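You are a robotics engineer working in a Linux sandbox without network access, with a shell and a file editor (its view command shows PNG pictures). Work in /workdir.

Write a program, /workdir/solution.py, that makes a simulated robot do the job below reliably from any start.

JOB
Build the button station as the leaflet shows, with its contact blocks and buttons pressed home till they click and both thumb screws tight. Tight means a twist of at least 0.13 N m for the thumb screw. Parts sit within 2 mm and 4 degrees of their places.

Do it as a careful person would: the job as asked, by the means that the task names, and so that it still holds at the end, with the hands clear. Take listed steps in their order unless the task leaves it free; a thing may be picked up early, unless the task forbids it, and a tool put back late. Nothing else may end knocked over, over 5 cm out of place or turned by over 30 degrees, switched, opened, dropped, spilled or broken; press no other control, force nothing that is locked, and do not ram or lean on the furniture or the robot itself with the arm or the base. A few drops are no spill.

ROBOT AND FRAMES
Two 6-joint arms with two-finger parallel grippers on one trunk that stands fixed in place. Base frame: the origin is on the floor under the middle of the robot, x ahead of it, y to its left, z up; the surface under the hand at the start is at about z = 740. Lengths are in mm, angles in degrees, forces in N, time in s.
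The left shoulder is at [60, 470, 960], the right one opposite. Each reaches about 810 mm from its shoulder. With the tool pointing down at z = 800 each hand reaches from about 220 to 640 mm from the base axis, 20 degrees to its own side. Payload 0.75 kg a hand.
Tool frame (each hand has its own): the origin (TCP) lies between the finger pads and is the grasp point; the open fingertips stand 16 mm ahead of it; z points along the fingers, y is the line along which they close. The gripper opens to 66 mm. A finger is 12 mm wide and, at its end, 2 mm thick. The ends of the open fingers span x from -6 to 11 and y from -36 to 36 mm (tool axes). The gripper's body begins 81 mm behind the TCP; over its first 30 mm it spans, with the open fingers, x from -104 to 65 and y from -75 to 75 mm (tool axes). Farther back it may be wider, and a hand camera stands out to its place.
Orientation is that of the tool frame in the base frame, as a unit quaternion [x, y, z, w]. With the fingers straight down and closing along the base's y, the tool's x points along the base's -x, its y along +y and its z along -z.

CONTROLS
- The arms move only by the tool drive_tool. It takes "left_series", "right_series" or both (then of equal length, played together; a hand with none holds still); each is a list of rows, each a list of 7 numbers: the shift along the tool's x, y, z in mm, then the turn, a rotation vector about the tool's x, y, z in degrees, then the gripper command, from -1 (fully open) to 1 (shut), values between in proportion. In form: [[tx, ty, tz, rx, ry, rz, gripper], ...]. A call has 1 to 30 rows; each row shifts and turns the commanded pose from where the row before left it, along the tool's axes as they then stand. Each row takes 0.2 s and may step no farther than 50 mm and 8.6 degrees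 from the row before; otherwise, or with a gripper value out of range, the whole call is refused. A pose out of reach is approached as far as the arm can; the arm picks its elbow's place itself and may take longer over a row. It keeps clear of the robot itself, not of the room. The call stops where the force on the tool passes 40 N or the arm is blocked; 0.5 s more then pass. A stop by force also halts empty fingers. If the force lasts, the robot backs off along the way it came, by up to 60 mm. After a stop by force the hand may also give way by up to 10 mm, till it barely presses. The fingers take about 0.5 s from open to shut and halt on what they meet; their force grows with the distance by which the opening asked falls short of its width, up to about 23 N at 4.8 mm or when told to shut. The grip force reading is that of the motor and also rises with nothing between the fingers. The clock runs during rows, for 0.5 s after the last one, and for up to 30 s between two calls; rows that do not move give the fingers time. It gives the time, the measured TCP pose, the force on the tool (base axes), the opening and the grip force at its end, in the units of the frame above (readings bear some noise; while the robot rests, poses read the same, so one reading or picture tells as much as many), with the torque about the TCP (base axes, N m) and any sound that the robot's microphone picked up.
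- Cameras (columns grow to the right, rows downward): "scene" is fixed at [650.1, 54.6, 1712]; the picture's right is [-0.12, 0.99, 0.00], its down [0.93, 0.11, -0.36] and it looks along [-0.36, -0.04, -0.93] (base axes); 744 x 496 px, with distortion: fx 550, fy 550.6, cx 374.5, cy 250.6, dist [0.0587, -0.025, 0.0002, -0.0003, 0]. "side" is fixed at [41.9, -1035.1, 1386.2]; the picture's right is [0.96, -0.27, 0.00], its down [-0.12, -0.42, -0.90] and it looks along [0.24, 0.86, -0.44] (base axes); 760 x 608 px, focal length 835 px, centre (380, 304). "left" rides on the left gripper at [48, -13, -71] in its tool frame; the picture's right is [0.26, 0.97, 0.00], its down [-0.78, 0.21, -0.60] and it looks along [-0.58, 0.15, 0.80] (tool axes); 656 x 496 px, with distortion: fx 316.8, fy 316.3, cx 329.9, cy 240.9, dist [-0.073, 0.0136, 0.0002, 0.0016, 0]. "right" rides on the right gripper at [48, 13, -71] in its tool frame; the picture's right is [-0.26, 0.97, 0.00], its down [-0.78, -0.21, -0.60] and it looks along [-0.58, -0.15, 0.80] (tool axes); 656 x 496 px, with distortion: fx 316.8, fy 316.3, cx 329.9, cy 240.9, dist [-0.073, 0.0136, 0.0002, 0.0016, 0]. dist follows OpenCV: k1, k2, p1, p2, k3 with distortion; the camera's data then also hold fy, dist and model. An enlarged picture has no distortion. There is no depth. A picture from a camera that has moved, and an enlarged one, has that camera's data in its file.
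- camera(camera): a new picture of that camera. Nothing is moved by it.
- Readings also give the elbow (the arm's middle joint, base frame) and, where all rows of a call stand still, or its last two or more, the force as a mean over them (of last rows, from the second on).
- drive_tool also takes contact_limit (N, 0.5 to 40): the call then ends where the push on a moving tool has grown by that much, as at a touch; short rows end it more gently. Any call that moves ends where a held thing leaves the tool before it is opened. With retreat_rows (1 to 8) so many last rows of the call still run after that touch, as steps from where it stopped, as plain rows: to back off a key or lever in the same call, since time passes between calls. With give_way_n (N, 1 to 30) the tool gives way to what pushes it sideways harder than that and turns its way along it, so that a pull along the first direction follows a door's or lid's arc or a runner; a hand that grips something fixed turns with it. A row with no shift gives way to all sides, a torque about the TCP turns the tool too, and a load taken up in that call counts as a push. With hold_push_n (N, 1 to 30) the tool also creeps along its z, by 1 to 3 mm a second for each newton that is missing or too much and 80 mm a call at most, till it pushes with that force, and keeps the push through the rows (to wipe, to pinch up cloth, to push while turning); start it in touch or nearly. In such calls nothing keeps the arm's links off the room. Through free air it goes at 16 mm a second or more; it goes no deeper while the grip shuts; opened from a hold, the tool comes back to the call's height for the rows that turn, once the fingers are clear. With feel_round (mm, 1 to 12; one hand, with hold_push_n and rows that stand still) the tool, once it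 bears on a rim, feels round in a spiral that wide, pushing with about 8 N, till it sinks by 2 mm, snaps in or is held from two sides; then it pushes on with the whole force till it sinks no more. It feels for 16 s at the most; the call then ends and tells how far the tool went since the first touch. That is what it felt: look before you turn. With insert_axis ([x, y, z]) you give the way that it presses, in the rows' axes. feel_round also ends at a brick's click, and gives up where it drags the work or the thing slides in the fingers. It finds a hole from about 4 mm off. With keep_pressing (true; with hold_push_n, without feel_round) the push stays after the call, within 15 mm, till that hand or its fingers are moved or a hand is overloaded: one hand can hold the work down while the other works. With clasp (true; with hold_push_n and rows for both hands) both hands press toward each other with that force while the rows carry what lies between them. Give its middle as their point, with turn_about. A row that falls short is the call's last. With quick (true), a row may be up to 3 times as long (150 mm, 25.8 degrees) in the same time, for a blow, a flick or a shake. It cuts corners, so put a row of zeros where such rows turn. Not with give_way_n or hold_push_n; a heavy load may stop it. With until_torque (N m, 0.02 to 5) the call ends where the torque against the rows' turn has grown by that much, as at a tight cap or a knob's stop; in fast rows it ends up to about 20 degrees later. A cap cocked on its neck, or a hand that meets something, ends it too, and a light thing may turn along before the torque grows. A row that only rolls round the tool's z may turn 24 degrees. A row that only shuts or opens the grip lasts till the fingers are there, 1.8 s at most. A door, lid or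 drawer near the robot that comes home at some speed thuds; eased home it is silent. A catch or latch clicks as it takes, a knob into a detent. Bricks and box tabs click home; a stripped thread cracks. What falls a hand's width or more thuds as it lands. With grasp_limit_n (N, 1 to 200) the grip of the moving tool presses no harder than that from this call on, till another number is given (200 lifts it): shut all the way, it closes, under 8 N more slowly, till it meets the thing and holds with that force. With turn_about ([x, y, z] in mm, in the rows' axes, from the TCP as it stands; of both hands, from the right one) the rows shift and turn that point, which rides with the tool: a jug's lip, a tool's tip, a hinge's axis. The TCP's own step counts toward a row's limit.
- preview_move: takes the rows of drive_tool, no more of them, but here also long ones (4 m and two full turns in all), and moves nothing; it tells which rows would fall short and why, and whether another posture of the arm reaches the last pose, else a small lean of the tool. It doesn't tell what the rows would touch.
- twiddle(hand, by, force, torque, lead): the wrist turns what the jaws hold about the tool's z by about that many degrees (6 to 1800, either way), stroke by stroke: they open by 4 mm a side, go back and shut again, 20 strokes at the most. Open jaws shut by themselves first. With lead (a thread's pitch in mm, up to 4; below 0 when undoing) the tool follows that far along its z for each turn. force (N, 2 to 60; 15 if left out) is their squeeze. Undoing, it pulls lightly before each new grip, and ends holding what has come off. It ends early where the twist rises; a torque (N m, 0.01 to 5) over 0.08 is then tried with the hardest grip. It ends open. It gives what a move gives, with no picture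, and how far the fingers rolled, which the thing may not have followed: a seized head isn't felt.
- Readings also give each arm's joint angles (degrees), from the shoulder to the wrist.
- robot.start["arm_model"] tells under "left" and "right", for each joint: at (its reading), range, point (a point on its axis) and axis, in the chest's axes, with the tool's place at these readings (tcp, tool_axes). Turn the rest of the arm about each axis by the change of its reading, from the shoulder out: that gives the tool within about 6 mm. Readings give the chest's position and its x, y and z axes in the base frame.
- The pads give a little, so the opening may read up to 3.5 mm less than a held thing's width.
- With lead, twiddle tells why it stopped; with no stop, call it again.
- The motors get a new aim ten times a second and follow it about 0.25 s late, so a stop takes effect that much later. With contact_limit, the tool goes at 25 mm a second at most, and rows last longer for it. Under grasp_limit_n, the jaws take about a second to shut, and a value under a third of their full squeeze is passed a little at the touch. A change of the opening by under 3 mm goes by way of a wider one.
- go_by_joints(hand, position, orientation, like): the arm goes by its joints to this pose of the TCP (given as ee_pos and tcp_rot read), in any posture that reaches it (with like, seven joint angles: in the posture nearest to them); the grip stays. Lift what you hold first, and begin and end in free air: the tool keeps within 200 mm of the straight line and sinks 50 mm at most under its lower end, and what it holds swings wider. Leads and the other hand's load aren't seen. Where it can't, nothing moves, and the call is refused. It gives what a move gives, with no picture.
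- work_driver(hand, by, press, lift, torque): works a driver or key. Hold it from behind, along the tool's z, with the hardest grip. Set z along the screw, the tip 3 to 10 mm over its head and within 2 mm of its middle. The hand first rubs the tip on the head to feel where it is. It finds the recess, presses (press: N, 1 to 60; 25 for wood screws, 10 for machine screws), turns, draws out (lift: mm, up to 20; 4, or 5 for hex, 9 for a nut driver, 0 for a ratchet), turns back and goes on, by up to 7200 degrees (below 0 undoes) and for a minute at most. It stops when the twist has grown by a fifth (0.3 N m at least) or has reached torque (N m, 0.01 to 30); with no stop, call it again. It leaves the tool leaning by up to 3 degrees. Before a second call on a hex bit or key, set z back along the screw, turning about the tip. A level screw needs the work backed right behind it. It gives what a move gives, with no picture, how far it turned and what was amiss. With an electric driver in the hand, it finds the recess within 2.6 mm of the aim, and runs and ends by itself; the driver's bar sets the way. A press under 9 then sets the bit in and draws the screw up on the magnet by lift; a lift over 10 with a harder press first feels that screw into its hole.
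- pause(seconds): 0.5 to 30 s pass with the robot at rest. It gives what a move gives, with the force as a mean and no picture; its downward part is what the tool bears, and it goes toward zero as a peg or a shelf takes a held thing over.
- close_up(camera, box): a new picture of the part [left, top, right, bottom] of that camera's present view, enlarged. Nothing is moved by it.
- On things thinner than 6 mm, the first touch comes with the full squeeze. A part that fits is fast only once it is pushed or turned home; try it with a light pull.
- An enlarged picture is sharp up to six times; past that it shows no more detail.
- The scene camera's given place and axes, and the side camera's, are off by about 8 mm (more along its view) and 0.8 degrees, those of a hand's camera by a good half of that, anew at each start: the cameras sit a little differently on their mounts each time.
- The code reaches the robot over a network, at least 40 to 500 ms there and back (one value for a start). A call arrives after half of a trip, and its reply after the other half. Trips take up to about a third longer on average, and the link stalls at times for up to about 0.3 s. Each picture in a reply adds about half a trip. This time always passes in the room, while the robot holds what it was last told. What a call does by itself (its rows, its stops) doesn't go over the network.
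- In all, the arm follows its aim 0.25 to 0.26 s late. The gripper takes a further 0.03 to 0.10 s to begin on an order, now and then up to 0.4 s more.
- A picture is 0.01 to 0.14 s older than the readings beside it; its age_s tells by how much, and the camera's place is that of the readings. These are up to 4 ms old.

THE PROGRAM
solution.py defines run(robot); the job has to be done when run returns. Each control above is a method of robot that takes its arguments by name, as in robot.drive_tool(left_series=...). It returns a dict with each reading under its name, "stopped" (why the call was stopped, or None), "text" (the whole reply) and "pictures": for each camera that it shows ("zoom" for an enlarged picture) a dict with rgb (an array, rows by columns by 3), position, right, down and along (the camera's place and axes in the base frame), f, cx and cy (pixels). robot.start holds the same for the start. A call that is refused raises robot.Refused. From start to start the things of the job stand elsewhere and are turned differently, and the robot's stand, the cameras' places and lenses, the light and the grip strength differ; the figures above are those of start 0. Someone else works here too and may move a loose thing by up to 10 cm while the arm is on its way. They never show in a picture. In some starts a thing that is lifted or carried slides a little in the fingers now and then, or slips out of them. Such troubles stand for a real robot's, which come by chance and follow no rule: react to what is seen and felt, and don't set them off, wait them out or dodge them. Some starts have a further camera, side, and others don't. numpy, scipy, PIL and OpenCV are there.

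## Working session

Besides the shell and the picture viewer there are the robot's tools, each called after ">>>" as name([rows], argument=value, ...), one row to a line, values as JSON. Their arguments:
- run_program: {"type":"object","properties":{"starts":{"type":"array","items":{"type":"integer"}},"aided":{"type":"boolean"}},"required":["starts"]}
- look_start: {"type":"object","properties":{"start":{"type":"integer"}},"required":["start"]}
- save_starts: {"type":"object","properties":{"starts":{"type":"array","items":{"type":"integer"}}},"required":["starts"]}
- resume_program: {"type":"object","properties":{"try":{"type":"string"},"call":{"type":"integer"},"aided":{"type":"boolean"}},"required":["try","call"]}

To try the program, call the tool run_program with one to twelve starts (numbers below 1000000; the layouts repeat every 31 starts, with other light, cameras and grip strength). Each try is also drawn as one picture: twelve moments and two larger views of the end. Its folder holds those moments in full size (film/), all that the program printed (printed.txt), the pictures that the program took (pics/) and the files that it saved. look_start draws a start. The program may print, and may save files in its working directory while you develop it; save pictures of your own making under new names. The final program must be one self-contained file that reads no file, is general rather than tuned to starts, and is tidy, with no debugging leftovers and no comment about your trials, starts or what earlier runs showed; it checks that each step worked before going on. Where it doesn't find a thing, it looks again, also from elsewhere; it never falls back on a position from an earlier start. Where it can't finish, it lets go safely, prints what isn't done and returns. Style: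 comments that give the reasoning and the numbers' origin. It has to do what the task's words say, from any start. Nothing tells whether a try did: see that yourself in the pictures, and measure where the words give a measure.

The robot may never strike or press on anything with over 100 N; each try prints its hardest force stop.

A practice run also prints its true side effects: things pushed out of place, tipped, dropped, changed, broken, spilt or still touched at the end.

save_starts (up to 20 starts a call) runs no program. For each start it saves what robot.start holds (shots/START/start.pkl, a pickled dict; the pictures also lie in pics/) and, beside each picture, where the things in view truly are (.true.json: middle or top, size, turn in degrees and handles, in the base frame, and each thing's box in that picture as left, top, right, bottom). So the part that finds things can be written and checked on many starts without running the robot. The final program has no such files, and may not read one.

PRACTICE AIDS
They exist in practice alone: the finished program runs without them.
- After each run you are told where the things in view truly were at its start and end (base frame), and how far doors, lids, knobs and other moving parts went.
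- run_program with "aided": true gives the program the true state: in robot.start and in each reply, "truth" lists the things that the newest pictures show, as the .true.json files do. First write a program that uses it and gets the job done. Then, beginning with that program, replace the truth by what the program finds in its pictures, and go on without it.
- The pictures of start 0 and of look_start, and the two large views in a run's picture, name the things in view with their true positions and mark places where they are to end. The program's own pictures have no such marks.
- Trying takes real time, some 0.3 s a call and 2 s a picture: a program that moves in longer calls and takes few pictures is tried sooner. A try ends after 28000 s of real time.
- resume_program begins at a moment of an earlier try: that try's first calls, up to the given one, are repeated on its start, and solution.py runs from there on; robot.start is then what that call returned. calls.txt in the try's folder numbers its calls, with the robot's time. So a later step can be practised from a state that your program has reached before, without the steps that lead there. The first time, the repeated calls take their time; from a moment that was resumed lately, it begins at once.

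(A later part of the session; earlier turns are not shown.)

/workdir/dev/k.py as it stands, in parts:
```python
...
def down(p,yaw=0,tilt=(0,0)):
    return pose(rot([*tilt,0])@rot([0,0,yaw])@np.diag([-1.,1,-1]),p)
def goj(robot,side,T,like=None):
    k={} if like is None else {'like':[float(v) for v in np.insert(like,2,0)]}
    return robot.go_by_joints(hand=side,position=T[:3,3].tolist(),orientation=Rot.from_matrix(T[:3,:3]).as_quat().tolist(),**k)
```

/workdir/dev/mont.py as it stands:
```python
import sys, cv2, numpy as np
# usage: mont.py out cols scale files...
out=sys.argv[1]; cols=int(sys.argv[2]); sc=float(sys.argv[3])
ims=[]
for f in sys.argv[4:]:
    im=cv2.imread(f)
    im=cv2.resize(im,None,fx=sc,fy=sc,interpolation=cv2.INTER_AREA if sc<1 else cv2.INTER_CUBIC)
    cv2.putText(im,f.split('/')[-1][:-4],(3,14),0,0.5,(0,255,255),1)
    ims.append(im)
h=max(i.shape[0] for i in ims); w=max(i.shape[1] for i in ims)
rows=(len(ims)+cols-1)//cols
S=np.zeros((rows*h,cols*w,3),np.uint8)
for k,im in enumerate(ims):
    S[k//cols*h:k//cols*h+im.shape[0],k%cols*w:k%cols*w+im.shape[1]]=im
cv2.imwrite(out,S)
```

>>> run_program(starts=[0,1,2,3])

```text
start 0: the program crashed; ended at 45 s after 47 calls; force stops 0; side effects: none; picture: runs/005_start0/film.png
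truly, at the start (base frame, mm): station cover middle [480.0, -30.0, 767.0], turned -90.0 degrees; white contact block middle [292.0, 372.0, 755.0], turned 10.0 degrees; green contact block middle [289.0, 313.0, 755.0], turned -179.0 degrees; blue contact block middle [447.0, 268.0, 764.0], turned 100.0 degrees; red contact block middle [511.0, 204.0, 764.0], turned 135.0 degrees; white button middle [465.0, -303.0, 763.0], turned 114.0 degrees; green button middle [306.0, -263.0, 763.0], turned 178.0 degrees; blue button middle [517.0, -255.0, 763.0], turned -60.0 degrees; red button middle [403.0, -257.0, 767.0], turned 111.0 degrees; thumb screw middle [415.0, -48.0, 759.0], turned 90.0 degrees; thumb screw middle [601.0, 57.0, 750.0], turned -1.0 degrees; station base middle [345.0, -21.0, 760.0], turned -90.0 degrees; station kit board middle [405.0, -30.0, 767.0], turned -90.0 degrees
truly, at the end (base frame, mm): station cover middle [480.0, -30.0, 767.0], turned -90.0 degrees; white contact block middle [292.0, 372.0, 755.0], turned 10.0 degrees; green contact block middle [289.0, 313.0, 755.0], turned -179.0 degrees; blue contact block middle [447.0, 268.0, 764.0], turned 100.0 degrees; red contact block middle [511.0, 204.0, 764.0], turned 135.0 degrees; white button middle [465.0, -303.0, 763.0], turned 114.0 degrees; green button middle [306.0, -263.0, 763.0], turned 178.0 degrees; blue button middle [517.0, -255.0, 763.0], turned -60.0 degrees; red button middle [403.0, -257.0, 767.0], turned 111.0 degrees; thumb screw middle [415.0, -48.0, 759.0], turned 90.0 degrees; thumb screw middle [601.0, 57.0, 750.0], turned -1.0 degrees; station kit board middle [405.0, -30.0, 767.0], turned -90.0 degrees; station base middle [345.0, -21.0, 760.0], turned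 -90.0 degrees; button station leaflet middle [708.0, -2.0, 873.0], turned -90.0 degrees
.19  1.93  0.44 -0.15  0.18  0.39][ 2.2  1.3 -1.3]
0.15 [-0.25  1.33  0.61  0.    0.16 -0.45][ 0.   0.1 -1.2] [ 0.04  1.78  0.29  0.   -0.07  0.24][ 4.   5.1 -0.9]
0.15 [-0.1   1.08  0.46 -0.15 -0.09 -0.3 ][ 3.1 -1.6 -0.1] [-0.11  1.63  0.14 -0.05  0.08  0.09][ 1.8  0.6 -0.8]
0.15 [-0.25  0.93  0.31  0.    0.06 -0.35][-0.1 -0.3 -0.1] [-0.16  1.38  0.29  0.   -0.27 -0.06][ 4.1  4.3 -0.6]
0.15 [-0.3   0.78  0.16  0.15 -0.09 -0.5 ][ 1.6 -1.7  0. ] [-0.01  1.23  0.34 -0.25 -0.32  0.19][3.7 3.1 0.4]
0.15 [-0.35  0.63  0.21  0.   -0.24 -0.55][ 1.7 -0.3  1.4] [-0.16  1.08  0.39  0.1  -0.37  0.04][2.9 2.5 0.4]
0.15 [-0.3   0.48  0.16  0.15 -0.19 -0.5 ][-0.6  0.   0.1] [-0.21  0.93  0.34 -0.05 -0.22 -0.01][ 1.3  0.6 -0.7]
0.15 [-0.15  0.33  0.01  0.    0.06 -0.35][-1.1  0.8  0.9] [-0.26  0.78  0.19 -0.1  -0.27 -0.06][1.6 1.6 0.2]
0.15 [-0.    0.28  0.06 -0.15 -0.09 -0.2 ][-0.2  0.2  0.7] [-0.21  0.63  0.24  0.05 -0.32 -0.11][1.6 0.8 0.5]
0.15 [-0.15  0.43  0.01  0.    0.16 -0.05][0.  0.4 0.7] [-0.16  0.48  0.19 -0.1   0.13  0.04][-1.2 -2.6  0.8]
0.15 [-0.1   0.28  0.06 -0.05  0.01 -0.  ][-0.5  0.5  1.1] [-0.21  0.33  0.14  0.05 -0.02 -0.01][1.1 0.8 0.2]
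0.15 [-0.15  0.33  0.01 -0.1  -0.04  0.05][-0.7 -0.5  0.5] [-0.06  0.28  0.19 -0.1  -0.17  0.04][1.3 0.5 1.8]
0.15 [-0.2   0.38 -0.04  0.05  0.11 -0.1 ][0.4 0.8 0.9] [-0.11  0.23  0.14 -0.25 -0.32 -0.01][0.5 0.1 1.7]
0.15 [-0.05  0.33 -0.09 -0.1  -0.04  0.05][0.1 0.1 0.5] [-0.16  0.28  0.09 -0.2  -0.07 -0.16][-0.2  0.   0.6]
0.15 [-0.1   0.28  0.06 -0.25 -0.09  0.1 ][-0.3  0.3  1.4] [-0.21  0.43  0.04 -0.15  0.18 -0.31][-0.9 -1.2  1.4]
0.15 [-0.15  0.43  0.01 -0.1   0.06  0.05][-1.3  0.4  1.3] [-0.16  0.28  0.09 -0.1  -0.07 -0.16][0.9 1.1 2.8]
0 [-0.15  0.43  0.01  0.    0.06  0.05][-1.1  1.2  1.5] [-0.16  0.38  0.09  0.   -0.07 -0.06][ 0.3 -0.4  1.1]
0 [-0.15  0.53  0.01  0.    0.06  0.05][-0.3  1.2  0.9] [-0.16  0.38  0.09  0.   -0.07 -0.06][0.2 0.7 2.5]
Traceback (most recent call last):
  File "solution.py", line 57, in run
    r=robot.drive_tool(**k)
Refused: row 1 steps farther than a row can; nothing moved

start 1: the program crashed; ended at 58 s after 47 calls; force stops 0; side effects: none; picture: runs/005_start1/film.png
truly, at the start (base frame, mm): station cover middle [585.0, 8.0, 767.0], turned -112.0 degrees; white contact block middle [405.0, 276.0, 764.0], turned 12.0 degrees; green contact block middle [517.0, 239.0, 764.0], turned -159.0 degrees; blue contact block middle [382.0, 165.0, 764.0], turned 177.0 degrees; red contact block middle [389.0, -28.0, 764.0], turned -169.0 degrees; white button middle [563.0, -249.0, 763.0], turned -164.0 degrees; green button middle [400.0, -155.0, 763.0], turned -151.0 degrees; blue button middle [303.0, -281.0, 754.0], turned -77.0 degrees; red button middle [490.0, -264.0, 767.0], turned 56.0 degrees; thumb screw middle [630.0, 171.0, 759.0], turned -38.0 degrees; thumb screw middle [612.0, -205.0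, 759.0], turned -175.0 degrees; station base middle [445.0, 29.0, 760.0], turned -90.0 degrees; station kit board middle [505.0, 20.0, 767.0], turned -90.0 degrees
truly, at the end (base frame, mm): station cover middle [585.0, 8.0, 767.0], turned -112.0 degrees; white contact block middle [405.0, 276.0, 764.0], turned 12.0 degrees; green contact block middle [517.0, 239.0, 764.0], turned -159.0 degrees; blue contact block middle [382.0, 165.0, 764.0], turned 177.0 degrees; red contact block middle [389.0, -28.0, 764.0], turned -169.0 degrees; white button middle [563.0, -249.0, 763.0], turned -164.0 degrees; green button middle [400.0, -155.0, 763.0], turned -151.0 degrees; blue button middle [303.0, -281.0, 754.0], turned -77.0 degrees; red button middle [490.0, -264.0, 767.0], turned 56.0 degrees; thumb screw middle [630.0, 171.0, 759.0], turned -38.0 degrees; thumb screw middle [612.0, -205.0, 759.0], turned -175.0 degrees; station base middle [445.0, 29.0, 760.0], turned -90.0 degrees; station kit board middle [505.0, 20.0, 767.0], turned -90.0 degrees; button station leaflet middle [819.0, -17.0, 873.0], turned -99.0 degrees
.05  0.08 -0.21][ 2.3  1.3 -3.1]
0.15 [-0.15  1.33  0.31  0.   -0.04 -0.25][ 2.8 -1.9 -1.1] [-0.06  1.58  0.29 -0.2  -0.07 -0.16][ 3.5  2.9 -1.1]
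0.15 [-0.1   1.18  0.26 -0.05  0.01 -0.4 ][ 1.  -0.6 -1.8] [-0.21  1.43  0.14  0.15 -0.22 -0.31][ 4.   3.  -0.3]
0.15 [-0.15  1.03  0.11 -0.2  -0.14 -0.05][ 1.8 -1.7  0.5] [-0.06  1.28 -0.01  0.   -0.07 -0.16][ 2.3  2.9 -0.4]
0.15 [-0.2   0.88  0.26  0.15 -0.09 -0.2 ][-0.3 -1.1 -0.1] [-0.11  1.13  0.24 -0.15 -0.22 -0.11][ 1.3  1.2 -0.5]
0.15 [-0.15  0.73  0.31  0.   -0.24 -0.25][ 0.5 -1.5 -0.4] [-0.16  0.98  0.29  0.1  -0.17 -0.26][2.3 1.2 0.9]
0.15 [-0.2   0.58  0.26 -0.15 -0.39 -0.3 ][ 0.5 -0.6  0.3] [-0.11  0.83  0.24 -0.05 -0.02 -0.21][ 0.3  0.1 -0.5]
0.15 [-0.25  0.43  0.31  0.2  -0.04 -0.35][-1.6  1.4  0.7] [ 0.04  0.68  0.19 -0.2  -0.17 -0.16][ 2.4  0.9 -0.5]
0.15 [-0.2   0.28  0.36  0.05 -0.19 -0.3 ][0.  0.6 1.3] [-0.11  0.53  0.64  0.05 -0.22 -0.11][-0.2 -0.5  0.7]
0.15 [-0.05  0.33  0.21 -0.1  -0.14 -0.15][-1.2  1.6  1.2] [-0.06  0.38  0.49 -0.1  -0.27 -0.06][-2.3 -2.4  0.5]
0.15 [-0.2   0.38  0.16  0.15 -0.09 -0.4 ][-0.9  0.8  0.6] [ 0.09  0.43  0.34 -0.25  0.08  0.09][-2.  -2.5  0.1]
0.15 [-0.25  0.33  0.11  0.   -0.24 -0.45][1.7 0.  1.2] [-0.06  0.38  0.19  0.    0.03 -0.06][1.3 0.  2.2]
0.15 [ 0.1   0.18  0.26 -0.15 -0.29 -0.2 ][0.8 0.  2.2] [-0.11  0.33  0.24 -0.15 -0.12 -0.11][-0.6 -1.   1.3]
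0.15 [-0.05  0.23  0.21  0.   -0.34 -0.15][-0.2 -0.5  0.6] [ 0.04  0.38  0.09 -0.3  -0.27  0.04][-0.2 -0.4  1. ]
0.15 [-0.    0.18  0.16 -0.15 -0.19 -0.2 ][ 0.1 -0.3  1.4] [-0.11  0.33  0.14  0.05 -0.32 -0.11][-0.6  0.2  1.3]
0.15 [-0.15  0.03  0.31  0.1  -0.34 -0.25][-0.1 -0.1  1.6] [ 0.04  0.38  0.09 -0.1  -0.27  0.04][-0.5 -0.4  1.6]
0 [-0.15  0.13  0.31  0.1  -0.24 -0.25][-0.8  1.2  1.2] [ 0.04  0.48  0.09 -0.1  -0.27  0.04][-0.4 -0.3  0.7]
0 [-0.15  0.13  0.31  0.1  -0.24 -0.25][0.  0.6 1.6] [ 0.04  0.48  0.09 -0.1  -0.27  0.04][ 0.2 -0.8  1.1]
Traceback (most recent call last):
  File "solution.py", line 57, in run
    r=robot.drive_tool(**k)
Refused: row 1 steps farther than a row can; nothing moved

start 2: the program crashed; ended at 44 s after 47 calls; force stops 0; side effects: none; picture: runs/005_start2/film.png
truly, at the start (base frame, mm): station cover middle [580.0, 70.0, 767.0], turned -90.0 degrees; white contact block middle [424.0, 381.0, 764.0], turned 37.0 degrees; green contact block middle [344.0, 144.0, 749.0], turned -152.0 degrees; blue contact block middle [533.0, 389.0, 764.0], turned 131.0 degrees; red contact block middle [547.0, 244.0, 764.0], turned 54.0 degrees; white button middle [527.0, -247.0, 763.0], turned 36.0 degrees; green button middle [385.0, -241.0, 763.0], turned -107.0 degrees; blue button middle [515.0, -89.0, 763.0], turned -109.0 degrees; red button middle [398.0, -155.0, 767.0], turned -90.0 degrees; thumb screw middle [608.0, 275.0, 759.0], turned 46.0 degrees; thumb screw middle [380.0, -114.0, 778.0], turned -55.0 degrees; station base middle [445.0, 79.0, 760.0], turned -90.0 degrees; station kit board middle [505.0, 70.0, 767.0], turned -90.0 degrees
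truly, at the end (base frame, mm): station cover middle [580.0, 70.0, 767.0], turned -90.0 degrees; white contact block middle [424.0, 381.0, 764.0], turned 37.0 degrees; green contact block middle [344.0, 144.0, 749.0], turned -152.0 degrees; blue contact block middle [533.0, 389.0, 764.0], turned 131.0 degrees; red contact block middle [547.0, 244.0, 764.0], turned 54.0 degrees; white button middle [527.0, -247.0, 763.0], turned 36.0 degrees; green button middle [385.0, -241.0, 763.0], turned -107.0 degrees; blue button middle [515.0, -89.0, 763.0], turned -109.0 degrees; red button middle [398.0, -155.0, 767.0], turned -90.0 degrees; thumb screw middle [608.0, 275.0, 759.0], turned 46.0 degrees; thumb screw middle [380.0, -114.0, 778.0], turned -55.0 degrees; station base middle [445.0, 79.0, 760.0], turned -90.0 degrees; station kit board middle [505.0, 70.0, 767.0], turned -90.0 degrees
1.83 0.54 0.05 0.18 0.09][ 1.9  2.1 -1.9]
0.15 [-0.15  1.23  0.61  0.   -0.34 -0.05][ 2.4 -2.  -1.2] [-0.06  1.58  0.29  0.    0.03 -0.06][ 2.9  2.4 -1.6]
0.15 [-0.2   1.08  0.46 -0.05  0.01 -0.1 ][-0.5 -0.3 -1. ] [-0.21  1.43  0.24 -0.15 -0.12 -0.21][ 1.7  1.9 -1.8]
0.15 [-0.15  0.93  0.31 -0.2  -0.04 -0.05][ 0.3 -0.6 -0.4] [-0.06  1.28  0.09 -0.3  -0.17 -0.16][ 2.6  3.  -0.9]
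0.15 [-0.2   0.78  0.16  0.15 -0.19 -0.1 ][ 1.7 -1.8  0.8] [-0.21  1.13  0.04  0.05 -0.32 -0.21][ 3.2  2.3 -0.5]
0.15 [-0.25  0.63  0.21  0.1  -0.24 -0.15][ 1.1 -1.2  0.4] [-0.06  0.98 -0.01 -0.1  -0.17 -0.16][ 2.3  1.7 -0.5]
0.15 [-0.1   0.58  0.36 -0.05 -0.39 -0.  ][ 1.7 -2.2  1.1] [-0.01  0.83  0.04 -0.25 -0.22 -0.11][2.5 1.5 0. ]
0.15 [-0.05  0.43  0.31 -0.2  -0.14  0.15][0.  1.  0.3] [-0.16  0.68  0.29  0.   -0.37 -0.26][0.9 1.4 0.3]
0.15 [-0.1   0.28  0.36  0.05 -0.19 -0.1 ][ 1.8 -0.1  1.7] [-0.11  0.53  0.34 -0.15 -0.42 -0.21][0.1 0.3 0.1]
0.15 [-0.05  0.23  0.21 -0.1  -0.14 -0.05][0.1 0.1 0.6] [-0.06  0.38  0.19 -0.3  -0.17 -0.06][ 0.2 -0.5  1.8]
0.15 [-0.1   0.08  0.26 -0.25 -0.29 -0.1 ][ 0.5 -1.   2.1] [-0.21  0.33  0.04  0.05 -0.02 -0.11][ 0.4 -0.3  1.5]
0.15 [-0.15  0.13  0.31  0.   -0.34 -0.25][-0.1  0.   1.4] [-0.16  0.28  0.19 -0.1  -0.17 -0.06][ 0.7 -0.2  2.1]
0.15 [-0.2   0.18  0.26 -0.15 -0.39 -0.2 ][0.1 0.5 0.6] [-0.01  0.23  0.14 -0.25 -0.32 -0.01][ 0.1 -0.6  1.2]
0.15 [-0.25  0.13  0.31  0.1  -0.34 -0.25][0.9 0.4 1.9] [-0.16  0.48  0.09  0.1   0.03 -0.16][-1.3 -1.5  0.6]
0.15 [-0.1   0.08  0.36 -0.05 -0.49 -0.  ][0.4 0.4 1.8] [-0.11  0.43 -0.06 -0.05 -0.02 -0.11][-0.4 -0.5  0.9]
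0.15 [-0.05  0.03  0.51 -0.2  -0.44  0.15][-0.9  1.9  1.3] [-0.06  0.28  0.19 -0.2  -0.17 -0.06][-0.5 -0.1  1.7]
0 [-0.05  0.23  0.51 -0.2  -0.14  0.15][-1.5  2.1  0.5] [-0.06  0.28  0.19 -0.2  -0.17 -0.06][-0.6 -0.3  0.9]
0 [-0.05  0.23  0.51 -0.2  -0.14  0.15][-1.3  1.3  0.3] [-0.06  0.28  0.19 -0.2  -0.17 -0.06][0.  0.1 1.1]
Traceback (most recent call last):
  File "solution.py", line 57, in run
    r=robot.drive_tool(**k)
Refused: row 1 steps farther than a row can; nothing moved

start 3: the program crashed; ended at 44 s after 47 calls; force stops 0; side effects: none; picture: runs/005_start3/film.png
truly, at the start (base frame, mm): station cover middle [530.0, -30.0, 767.0], turned -90.0 degrees; white contact block middle [303.0, 302.0, 755.0], turned -59.0 degrees; green contact block middle [293.0, -107.0, 755.0], turned -81.0 degrees; blue contact block middle [610.0, 67.0, 760.0], turned -100.0 degrees; red contact block middle [523.0, 182.0, 764.0], turned 106.0 degrees; white button middle [592.0, -283.0, 763.0], turned -2.0 degrees; green button middle [398.0, -257.0, 763.0], turned 138.0 degrees; blue button middle [471.0, -224.0, 763.0], turned -56.0 degrees; red button middle [395.0, -183.0, 767.0], turned 33.0 degrees; thumb screw middle [418.0, 130.0, 759.0], turned -38.0 degrees; thumb screw middle [339.0, -235.0, 759.0], turned 51.0 degrees; station base middle [395.0, -21.0, 760.0], turned -90.0 degrees; station kit board middle [455.0, -30.0, 767.0], turned -90.0 degrees; button station leaflet middle [765.0, -5.0, 873.0], turned -82.0 degrees
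truly, at the end (base frame, mm): station cover middle [530.0, -30.0, 767.0], turned -90.0 degrees; white contact block middle [303.0, 302.0, 755.0], turned -59.0 degrees; green contact block middle [293.0, -107.0, 755.0], turned -81.0 degrees; blue contact block middle [610.0, 67.0, 760.0], turned -100.0 degrees; red contact block middle [523.0, 182.0, 764.0], turned 106.0 degrees; white button middle [592.0, -283.0, 763.0], turned -2.0 degrees; green button middle [398.0, -257.0, 763.0], turned 138.0 degrees; blue button middle [471.0, -224.0, 763.0], turned -56.0 degrees; red button middle [395.0, -183.0, 767.0], turned 33.0 degrees; thumb screw middle [418.0, 130.0, 759.0], turned -38.0 degrees; thumb screw middle [339.0, -235.0, 759.0], turned 51.0 degrees; station base middle [395.0, -21.0, 760.0], turned -90.0 degrees; station kit board middle [455.0, -30.0, 767.0], turned -90.0 degrees; button station leaflet middle [765.0, -5.0, 873.0], turned -82.0 degrees
.34 -0.05 -0.22  0.09][ 3.1  2.4 -2.3]
0.15 [-0.25  1.53  0.41  0.   -0.14 -0.25][ 4.5 -3.3 -0.7] [-0.06  1.58  0.19  0.   -0.27 -0.06][ 0.8  1.2 -0.8]
0.15 [-0.3   1.28  0.26 -0.15 -0.29 -0.4 ][ 2.6 -1.6 -1.5] [-0.01  1.43  0.04 -0.05  0.08 -0.11][ 0.6  0.6 -1. ]
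0.15 [-0.15  1.13  0.21 -0.3  -0.34 -0.35][ 3.4 -2.2  0.2] [-0.16  1.28 -0.11 -0.2   0.13 -0.16][ 1.6  0.9 -0.3]
0.15 [-0.2   0.98  0.06 -0.05  0.11 -0.3 ][ 0.8 -1.   0.2] [-0.21  1.13  0.04  0.05 -0.02 -0.31][ 1.   0.9 -0.2]
0.15 [-0.05  0.83  0.11 -0.2   0.06 -0.25][-0.2 -0.4 -0.6] [-0.26  0.98 -0.11 -0.1   0.13 -0.26][0.3 1.1 0. ]
0.15 [-0.1   0.68  0.06 -0.05  0.01 -0.2 ][ 0.3 -0.4  0.5] [-0.01  0.83 -0.06 -0.25 -0.02 -0.01][0.9 0.6 0.5]
0.15 [-0.15  0.53  0.11  0.   -0.04 -0.45][ 1.1 -1.   0.6] [-0.16  0.68  0.09  0.1  -0.17 -0.16][0.8 1.3 0.4]
0.15 [-0.    0.38  0.26 -0.15 -0.19  0.1 ][ 1.6 -1.2  1.5] [-0.11  0.53 -0.06 -0.05  0.08 -0.11][-0.9 -1.3  1. ]
0.15 [-0.05  0.23  0.21 -0.3  -0.04  0.05][-1.3  1.   0.2] [ 0.04  0.38  0.19 -0.2  -0.17  0.04][-0.6 -0.6  1.6]
0.15 [-0.2   0.18  0.06 -0.05  0.01 -0.  ][0.1 0.7 1.3] [-0.11  0.43  0.04  0.05 -0.02 -0.21][-0.8 -0.5  0.8]
0.15 [-0.05  0.03  0.21 -0.2  -0.14  0.05][-0.3 -0.4  1.8] [ 0.04  0.48 -0.11 -0.1   0.03 -0.16][-0.5  0.3  0.5]
0.15 [-0.2   0.08  0.16  0.05 -0.29 -0.1 ][ 0.2 -0.6  1.5] [ 0.09  0.33  0.14 -0.25 -0.12 -0.11][0.8 0.2 1.2]
0.15 [-0.15  0.23  0.11 -0.1  -0.14 -0.05][0.  0.4 0.9] [-0.06  0.38 -0.01  0.1  -0.27 -0.16][-0.2 -0.3  1.2]
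0.15 [-0.    0.18  0.16 -0.25 -0.29 -0.  ][ 2.  -0.2  2.4] [-0.11  0.53  0.04 -0.05 -0.02 -0.31][-1.5 -1.   1.2]
0.15 [-0.15  0.23  0.11  0.   -0.14 -0.25][-0.4  0.4  1.6] [-0.06  0.48  0.09 -0.2  -0.07 -0.16][-1.  -1.   0.3]
0 [-0.15  0.23  0.11  0.   -0.14 -0.25][0.7 0.8 0.7] [-0.06  0.48  0.09 -0.2  -0.07 -0.16][-0.4 -1.7  0.2]
0 [-0.15  0.23  0.11  0.   -0.14 -0.25][0.4 0.8 1.9] [-0.06  0.48  0.09 -0.2  -0.07 -0.16][-1.4 -1.1  0.3]
Traceback (most recent call last):
  File "solution.py", line 57, in run
    r=robot.drive_tool(**k)
Refused: row 1 steps farther than a row can; nothing moved
```

```bash
cd /workdir; ls -l --time-style=full-iso runs/*/solution.py runs/*/film.png | tail -12; cat runs/005_start0/printed.txt
```

```text
-rw-r--r-- 1 agent agent  778351 1970-01-01 00:00:00.000000000 +0000 runs/003_start6/film.png
-rw-r--r-- 1 agent agent     641 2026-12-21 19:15:51.023246259 +0000 runs/003_start6/solution.py
-rw-r--r-- 1 agent agent  958624 1970-01-01 00:00:00.000000000 +0000 runs/004_start0/film.png
-rw-r--r-- 1 agent agent    1110 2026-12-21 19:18:48.376303163 +0000 runs/004_start0/solution.py
-rw-r--r-- 1 agent agent 1114527 1970-01-01 00:00:00.000000000 +0000 runs/005_start0/film.png
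-rw-r--r-- 1 agent agent    2795 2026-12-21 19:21:04.234498083 +0000 runs/005_start0/solution.py
-rw-r--r-- 1 agent agent 1246377 1970-01-01 00:00:00.000000000 +0000 runs/005_start1/film.png
-rw-r--r-- 1 agent agent    2795 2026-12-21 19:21:04.429503958 +0000 runs/005_start1/solution.py
-rw-r--r-- 1 agent agent 1100959 1970-01-01 00:00:00.000000000 +0000 runs/005_start2/film.png
-rw-r--r-- 1 agent agent    2795 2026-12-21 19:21:05.552777535 +0000 runs/005_start2/solution.py
-rw-r--r-- 1 agent agent 1167567 1970-01-01 00:00:00.000000000 +0000 runs/005_start3/film.png
-rw-r--r-- 1 agent agent    2795 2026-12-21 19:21:04.594567996 +0000 runs/005_start3/solution.py
left [38.45 21.87 95.19 -0.   62.94 38.45] [38.6 22.1 95.1 -0.1 63.4 38.8] [398.42 200.24 878.7 ] [398.6, 200.2, 878.4]
right [43.26 27.52 85.81  0.   66.67 43.26] [43.2 27.9 85.7  0.  67.1 43.4] [ 399.32 -151.36  877.43] [399.3, -151.0, 877.6]
0.3 [-0.15  0.33 -0.09 -0.1   0.06  0.05][0.5 0.1 1.2] [-0.26  0.38 -0.01 -0.2   0.13 -0.16][ 0.  -0.2  0.1]
0.3 [-0.05  0.13  0.21 -0.1  -0.14 -0.15][0.8 0.3 1.3] [-0.16  0.28 -0.11 -0.2  -0.07 -0.26][ 1.1 -0.1  1.1]
0.3 [-0.15  0.03  0.41  0.   -0.44 -0.35][0.9 0.1 1.2] [-0.16  0.18  0.29 -0.2  -0.27 -0.36][1.  0.6 2.2]
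0.3 [-0.05  0.13  0.21 -0.3  -0.14  0.15][-1.4  0.5  1.2] [-0.16  0.18  0.19 -0.2  -0.47 -0.06][0.5 0.5 1.7]
0.3 [-0.25  0.33  0.01 -0.1   0.26 -0.15][-0.8  1.4  0.6] [-0.26  0.38  0.09  0.1  -0.37 -0.36][1.1 0.6 1.3]
0.3 [-0.25  0.23  0.21 -0.1  -0.04 -0.45][0.7 0.4 1.9] [-0.06  0.28  0.09 -0.2  -0.27 -0.16][1.3 0.8 1.4]
0.3 [-0.35  0.13  0.41  0.   -0.34 -0.25][-0.8  0.3  1.7] [ 0.04  0.28  0.09 -0.2  -0.27 -0.06][-0.1 -0.1  0.8]
0.3 [-0.35  0.03  0.41  0.1  -0.44 -0.45][-0.2 -0.3  1.1] [-0.06  0.18  0.29 -0.2  -0.27 -0.36][1.7 0.8 2. ]
0.3 [-0.25  0.03  0.41  0.1  -0.44 -0.35][ 0.6 -0.3  1.1] [-0.16  0.28  0.29 -0.1  -0.17 -0.16][-1.  -1.1  0.8]
-0.3 [ 0.05  0.43  0.61  0.3   0.06 -0.05][-2.1  1.8  0.1] [-0.06  0.58  0.59  0.2   0.23  0.04][-1.3 -1.4  0.3]
-0.3 [ 0.15  0.73  0.81  0.3  -0.14  0.15][-0.7  1.  -0.2] [0.14 0.88 0.89 0.1  0.23 0.24][-2.5 -1.6 -0.2]
-0.3 [ 0.25  1.03  0.91  0.1  -0.14  0.05][-0.6 -0.4 -1.1] [0.24 1.18 0.79 0.   0.13 0.04][-1.6 -0.6 -1.6]
-0.3 [0.25 1.33 0.71 0.   0.16 0.25][-0.3  0.8 -2.1] [ 0.24  1.48  0.59 -0.1   0.13  0.04][-1.2 -0.4 -1.5]
-0.3 [0.15 1.63 0.81 0.3  0.16 0.15][ 1.8 -1.9 -1.9] [ 0.04  1.78  0.79  0.2  -0.07 -0.06][ 1.3  1.7 -2.2]
-0.3 [0.25 1.63 0.91 0.1  0.06 0.35][ 0.8 -0.5 -2.6] [ 0.24  1.98  0.69 -0.1   0.23  0.24][ 1.1  1.1 -2.7]
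-0.3 [0.35 1.83 0.91 0.1  0.16 0.15][ 0.4 -0.8 -2.4] [0.24 1.98 0.79 0.1  0.33 0.34][-0.7 -0.1 -3. ]
-0.3 [0.15 1.83 0.81 0.4  0.16 0.05][ 0.4 -1.4 -2.7] [0.24 1.98 0.79 0.3  0.43 0.44][ 0.9  0.8 -2.9]
-0.3 [0.15 1.83 0.61 0.3  0.26 0.35][ 1.9 -1.8 -2. ] [ 0.24  1.78  0.99  0.1  -0.07  0.14][ 0.1  1.2 -2.2]
-0.3 [0.25 1.63 0.91 0.2  0.16 0.05][ 1.  -0.3 -2.7] [ 0.24  1.78  1.19  0.3  -0.07  0.14][-0.2  0.7 -1.9]
-0.3 [0.15 1.83 0.61 0.1  0.26 0.15][ 2.2 -1.1 -2.3] [0.44 1.88 0.89 0.   0.23 0.34][ 1.1  2.  -2.8]
-0.3 [0.15 1.93 0.61 0.1  0.26 0.25][ 0.7 -0.4 -2.9] [0.14 1.78 0.89 0.3  0.13 0.24][ 0.4  0.3 -2.5]
-0.3 [ 0.15  1.93  0.51  0.1   0.26 -0.05][ 2.  -1.  -1.9] [ 0.14  1.88  0.79  0.2   0.13 -0.06][ 1.6  2.7 -1.9]
-0.3 [0.15 1.83 0.71 0.2  0.16 0.05][ 0.2 -0.5 -2.6] [0.24 1.98 0.89 0.1  0.23 0.24][ 0.9 -0.1 -2.8]
-0.3 [0.05 1.73 0.81 0.3  0.26 0.15][ 1.9 -1.1 -2.4] [0.24 1.98 0.79 0.1  0.23 0.24][ 2.6  2.1 -2.2]
-0.3 [-0.05  1.73  1.01  0.5   0.06 -0.25][ 1.5 -0.6 -2.7] [0.34 2.18 0.59 0.   0.33 0.54][ 0.9  0.6 -2.9]
0 [-0.05  1.73  0.91  0.5   0.06 -0.25][ 1.  -0.7 -3.3] [0.34 2.08 0.59 0.   0.33 0.54][ 0.8  0.7 -2.4]
0.15 [-0.2   1.48  0.76  0.15 -0.19 -0.3 ][ 4.1 -2.3 -2.5] [ 0.19  1.93  0.44 -0.15  0.18  0.39][ 2.2  1.3 -1.3]
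0.15 [-0.25  1.33  0.61  0.    0.16 -0.45][ 0.   0.1 -1.2] [ 0.04  1.78  0.29  0.   -0.07  0.24][ 4.   5.1 -0.9]
0.15 [-0.1   1.08  0.46 -0.15 -0.09 -0.3 ][ 3.1 -1.6 -0.1] [-0.11  1.63  0.14 -0.05  0.08  0.09][ 1.8  0.6 -0.8]
0.15 [-0.25  0.93  0.31  0.    0.06 -0.35][-0.1 -0.3 -0.1] [-0.16  1.38  0.29  0.   -0.27 -0.06][ 4.1  4.3 -0.6]
0.15 [-0.3   0.78  0.16  0.15 -0.09 -0.5 ][ 1.6 -1.7  0. ] [-0.01  1.23  0.34 -0.25 -0.32  0.19][3.7 3.1 0.4]
0.15 [-0.35  0.63  0.21  0.   -0.24 -0.55][ 1.7 -0.3  1.4] [-0.16  1.08  0.39  0.1  -0.37  0.04][2.9 2.5 0.4]
0.15 [-0.3   0.48  0.16  0.15 -0.19 -0.5 ][-0.6  0.   0.1] [-0.21  0.93  0.34 -0.05 -0.22 -0.01][ 1.3  0.6 -0.7]
0.15 [-0.15  0.33  0.01  0.    0.06 -0.35][-1.1  0.8  0.9] [-0.26  0.78  0.19 -0.1  -0.27 -0.06][1.6 1.6 0.2]
0.15 [-0.    0.28  0.06 -0.15 -0.09 -0.2 ][-0.2  0.2  0.7] [-0.21  0.63  0.24  0.05 -0.32 -0.11][1.6 0.8 0.5]
0.15 [-0.15  0.43  0.01  0.    0.16 -0.05][0.  0.4 0.7] [-0.16  0.48  0.19 -0.1   0.13  0.04][-1.2 -2.6  0.8]
0.15 [-0.1   0.28  0.06 -0.05  0.01 -0.  ][-0.5  0.5  1.1] [-0.21  0.33  0.14  0.05 -0.02 -0.01][1.1 0.8 0.2]
0.15 [-0.15  0.33  0.01 -0.1  -0.04  0.05][-0.7 -0.5  0.5] [-0.06  0.28  0.19 -0.1  -0.17  0.04][1.3 0.5 1.8]
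0.15 [-0.2   0.38 -0.04  0.05  0.11 -0.1 ][0.4 0.8 0.9] [-0.11  0.23  0.14 -0.25 -0.32 -0.01][0.5 0.1 1.7]
0.15 [-0.05  0.33 -0.09 -0.1  -0.04  0.05][0.1 0.1 0.5] [-0.16  0.28  0.09 -0.2  -0.07 -0.16][-0.2  0.   0.6]
0.15 [-0.1   0.28  0.06 -0.25 -0.09  0.1 ][-0.3  0.3  1.4] [-0.21  0.43  0.04 -0.15  0.18 -0.31][-0.9 -1.2  1.4]
0.15 [-0.15  0.43  0.01 -0.1   0.06  0.05][-1.3  0.4  1.3] [-0.16  0.28  0.09 -0.1  -0.07 -0.16][0.9 1.1 2.8]
0 [-0.15  0.43  0.01  0.    0.06  0.05][-1.1  1.2  1.5] [-0.16  0.38  0.09  0.   -0.07 -0.06][ 0.3 -0.4  1.1]
0 [-0.15  0.53  0.01  0.    0.06  0.05][-0.3  1.2  0.9] [-0.16  0.38  0.09  0.   -0.07 -0.06][0.2 0.7 2.5]
Traceback (most recent call last):
  File "solution.py", line 57, in run
    r=robot.drive_tool(**k)
Refused: row 1 steps farther than a row can; nothing moved
```

```bash
cd /workdir; cat > dev/e2.py <<'E'
def run(robot):
    tr={t['name']:t for t in robot.start['truth']}
    B=np.array(tr['station base']['centre']); C=np.array(tr['station cover']['centre'])
    rec=[]; last={'r':robot.start}
    def pic(cam,box=None,tag=''):
        r=robot.camera(camera=cam) if box is None else robot.close_up(camera=cam,box=box)
        p=list(r['pictures'].values())[0]
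        rec.append(dict(tag=tag,cam=cam,pic=p,read={k:v for k,v in last['r'].items() if k!='pictures'}))
        cv2.imwrite(f'p{len(rec)-1:02d}_{tag}.png',p['rgb'][:,:,::-1])
        return p
    def go(s,T):
        try: last['r']=goj(robot,s,T)
        except robot.Refused as e: print('refused',s,T[:3,3]); return False
        last['r']=robot.pause(seconds=0.5); return True
    def zoom(cam,P,half,tag):
        p=robot.start['pictures'][cam]
        d=np.array(P)-p['position']; z=d@p['along']
        u=p['f']*(d@p['right'])/z+p['cx']; v=p['f']*(d@p['down'])/z+p['cy']; h=p['f']*half/z
        pic(cam,[int(u-h),int(v-h*.7),int(u+h),int(v+h*.7)],tag)
    go('left',down([300,330,1000])); go('right',down([300,-330,1000]))
    pic('scene',None,'scene')
    for dy in(-70,70): zoom('scene',B+[0,dy,0],95,'sbase'); 
    zoom('scene',C,150,'scover')
    for s,sg in(('left',1),('right',-1)):
        for dy,tl,h in((70*sg,(0,0),860),(70*sg,(0,25),880),(60*sg,(0,0),800)):
            if go(s,down([B[0]-(0 if tl[1]==0 else 10),B[1]+dy,h],0,tl)):
                pic(s,None,'base'+s); pic(s,[170,40,490,280],'zbase'+s)
        go(s,down([300,330*sg,1000]))
    # fingers seen from outside
    for yaw,g in((0,-1),(90,-1),(90,1)):
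        go('right',down([400,-200,880],yaw))
        last['r']=robot.drive_tool(right_series=[[0,0,0,0,0,0,g]])
        zoom('side',[400,-200,910],90,'fing'); zoom('side',[400,-200,980],220,'hand'); pic('right',None,'own')
    pickle.dump(rec,open('rec.pkl','wb'))
E
cat dev/k.py dev/e2.py > solution.py
```

```text
(no output)
```

>>> run_program(starts=[6], aided=true)

```text
start 6: the program ran to its end; ended at 62 s after 54 calls; force stops 0; side effects: none; picture: runs/006_start6/film.png
truly, at the start (base frame, mm): station cover middle [530.0, 20.0, 767.0], turned -90.0 degrees; white contact block middle [278.0, 231.0, 749.0], turned 8.0 degrees; green contact block middle [306.0, 173.0, 762.0], turned 62.0 degrees; blue contact block middle [428.0, 395.0, 755.0], turned 22.0 degrees; red contact block middle [282.0, 50.0, 749.0], turned -77.0 degrees; white button middle [569.0, -267.0, 763.0], turned -54.0 degrees; green button middle [457.0, 24.0, 763.0], turned -159.0 degrees; blue button middle [353.0, -272.0, 763.0], turned 135.0 degrees; red button middle [377.0, -165.0, 767.0], turned 8.0 degrees; thumb screw middle [528.0, 286.0, 759.0], turned 158.0 degrees; thumb screw middle [462.0, -19.0, 759.0], turned -13.0 degrees; station base middle [395.0, 29.0, 760.0], turned -90.0 degrees; station kit board middle [455.0, 20.0, 767.0], turned -90.0 degrees
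truly, at the end (base frame, mm): station cover middle [530.0, 20.0, 767.0], turned -90.0 degrees; white contact block middle [278.0, 231.0, 749.0], turned 8.0 degrees; green contact block middle [306.0, 173.0, 762.0], turned 62.0 degrees; blue contact block middle [428.0, 395.0, 755.0], turned 22.0 degrees; red contact block middle [282.0, 50.0, 749.0], turned -77.0 degrees; white button middle [569.0, -267.0, 763.0], turned -54.0 degrees; green button middle [457.0, 24.0, 763.0], turned -159.0 degrees; blue button middle [353.0, -272.0, 763.0], turned 135.0 degrees; red button middle [377.0, -165.0, 767.0], turned 8.0 degrees; thumb screw middle [528.0, 286.0, 759.0], turned 158.0 degrees; thumb screw middle [462.0, -19.0, 759.0], turned -13.0 degrees; station base middle [395.0, 29.0, 760.0], turned -90.0 degrees; station kit board middle [455.0, 20.0, 767.0], turned -90.0 degrees; button station leaflet middle [760.0, -15.0, 873.0], turned -79.0 degrees
```

```bash
cd /workdir; R=runs/006_start6; ls $R; python3 dev/mont.py view/a.png 3 0.9 $R/p0[1-9]*.png; python3 dev/mont.py view/b.png 3 0.85 $R/p1[6-9]*.png $R/p2*.png
```

```text
calls.txt
film
film.png
p00_scene.png
p01_sbase.png
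p02_sbase.png
p03_scover.png
p04_baseleft.png
p05_zbaseleft.png
p06_baseleft.png
p07_zbaseleft.png
p08_baseleft.png
p09_zbaseleft.png
p10_baseright.png
p11_zbaseright.png
p12_baseright.png
p13_zbaseright.png
p14_baseright.png
p15_zbaseright.png
p16_fing.png
p17_hand.png
p18_own.png
p19_fing.png
p20_hand.png
p21_own.png
p22_fing.png
p23_hand.png
p24_own.png
pics
printed.txt
rec.pkl
solution.py
```

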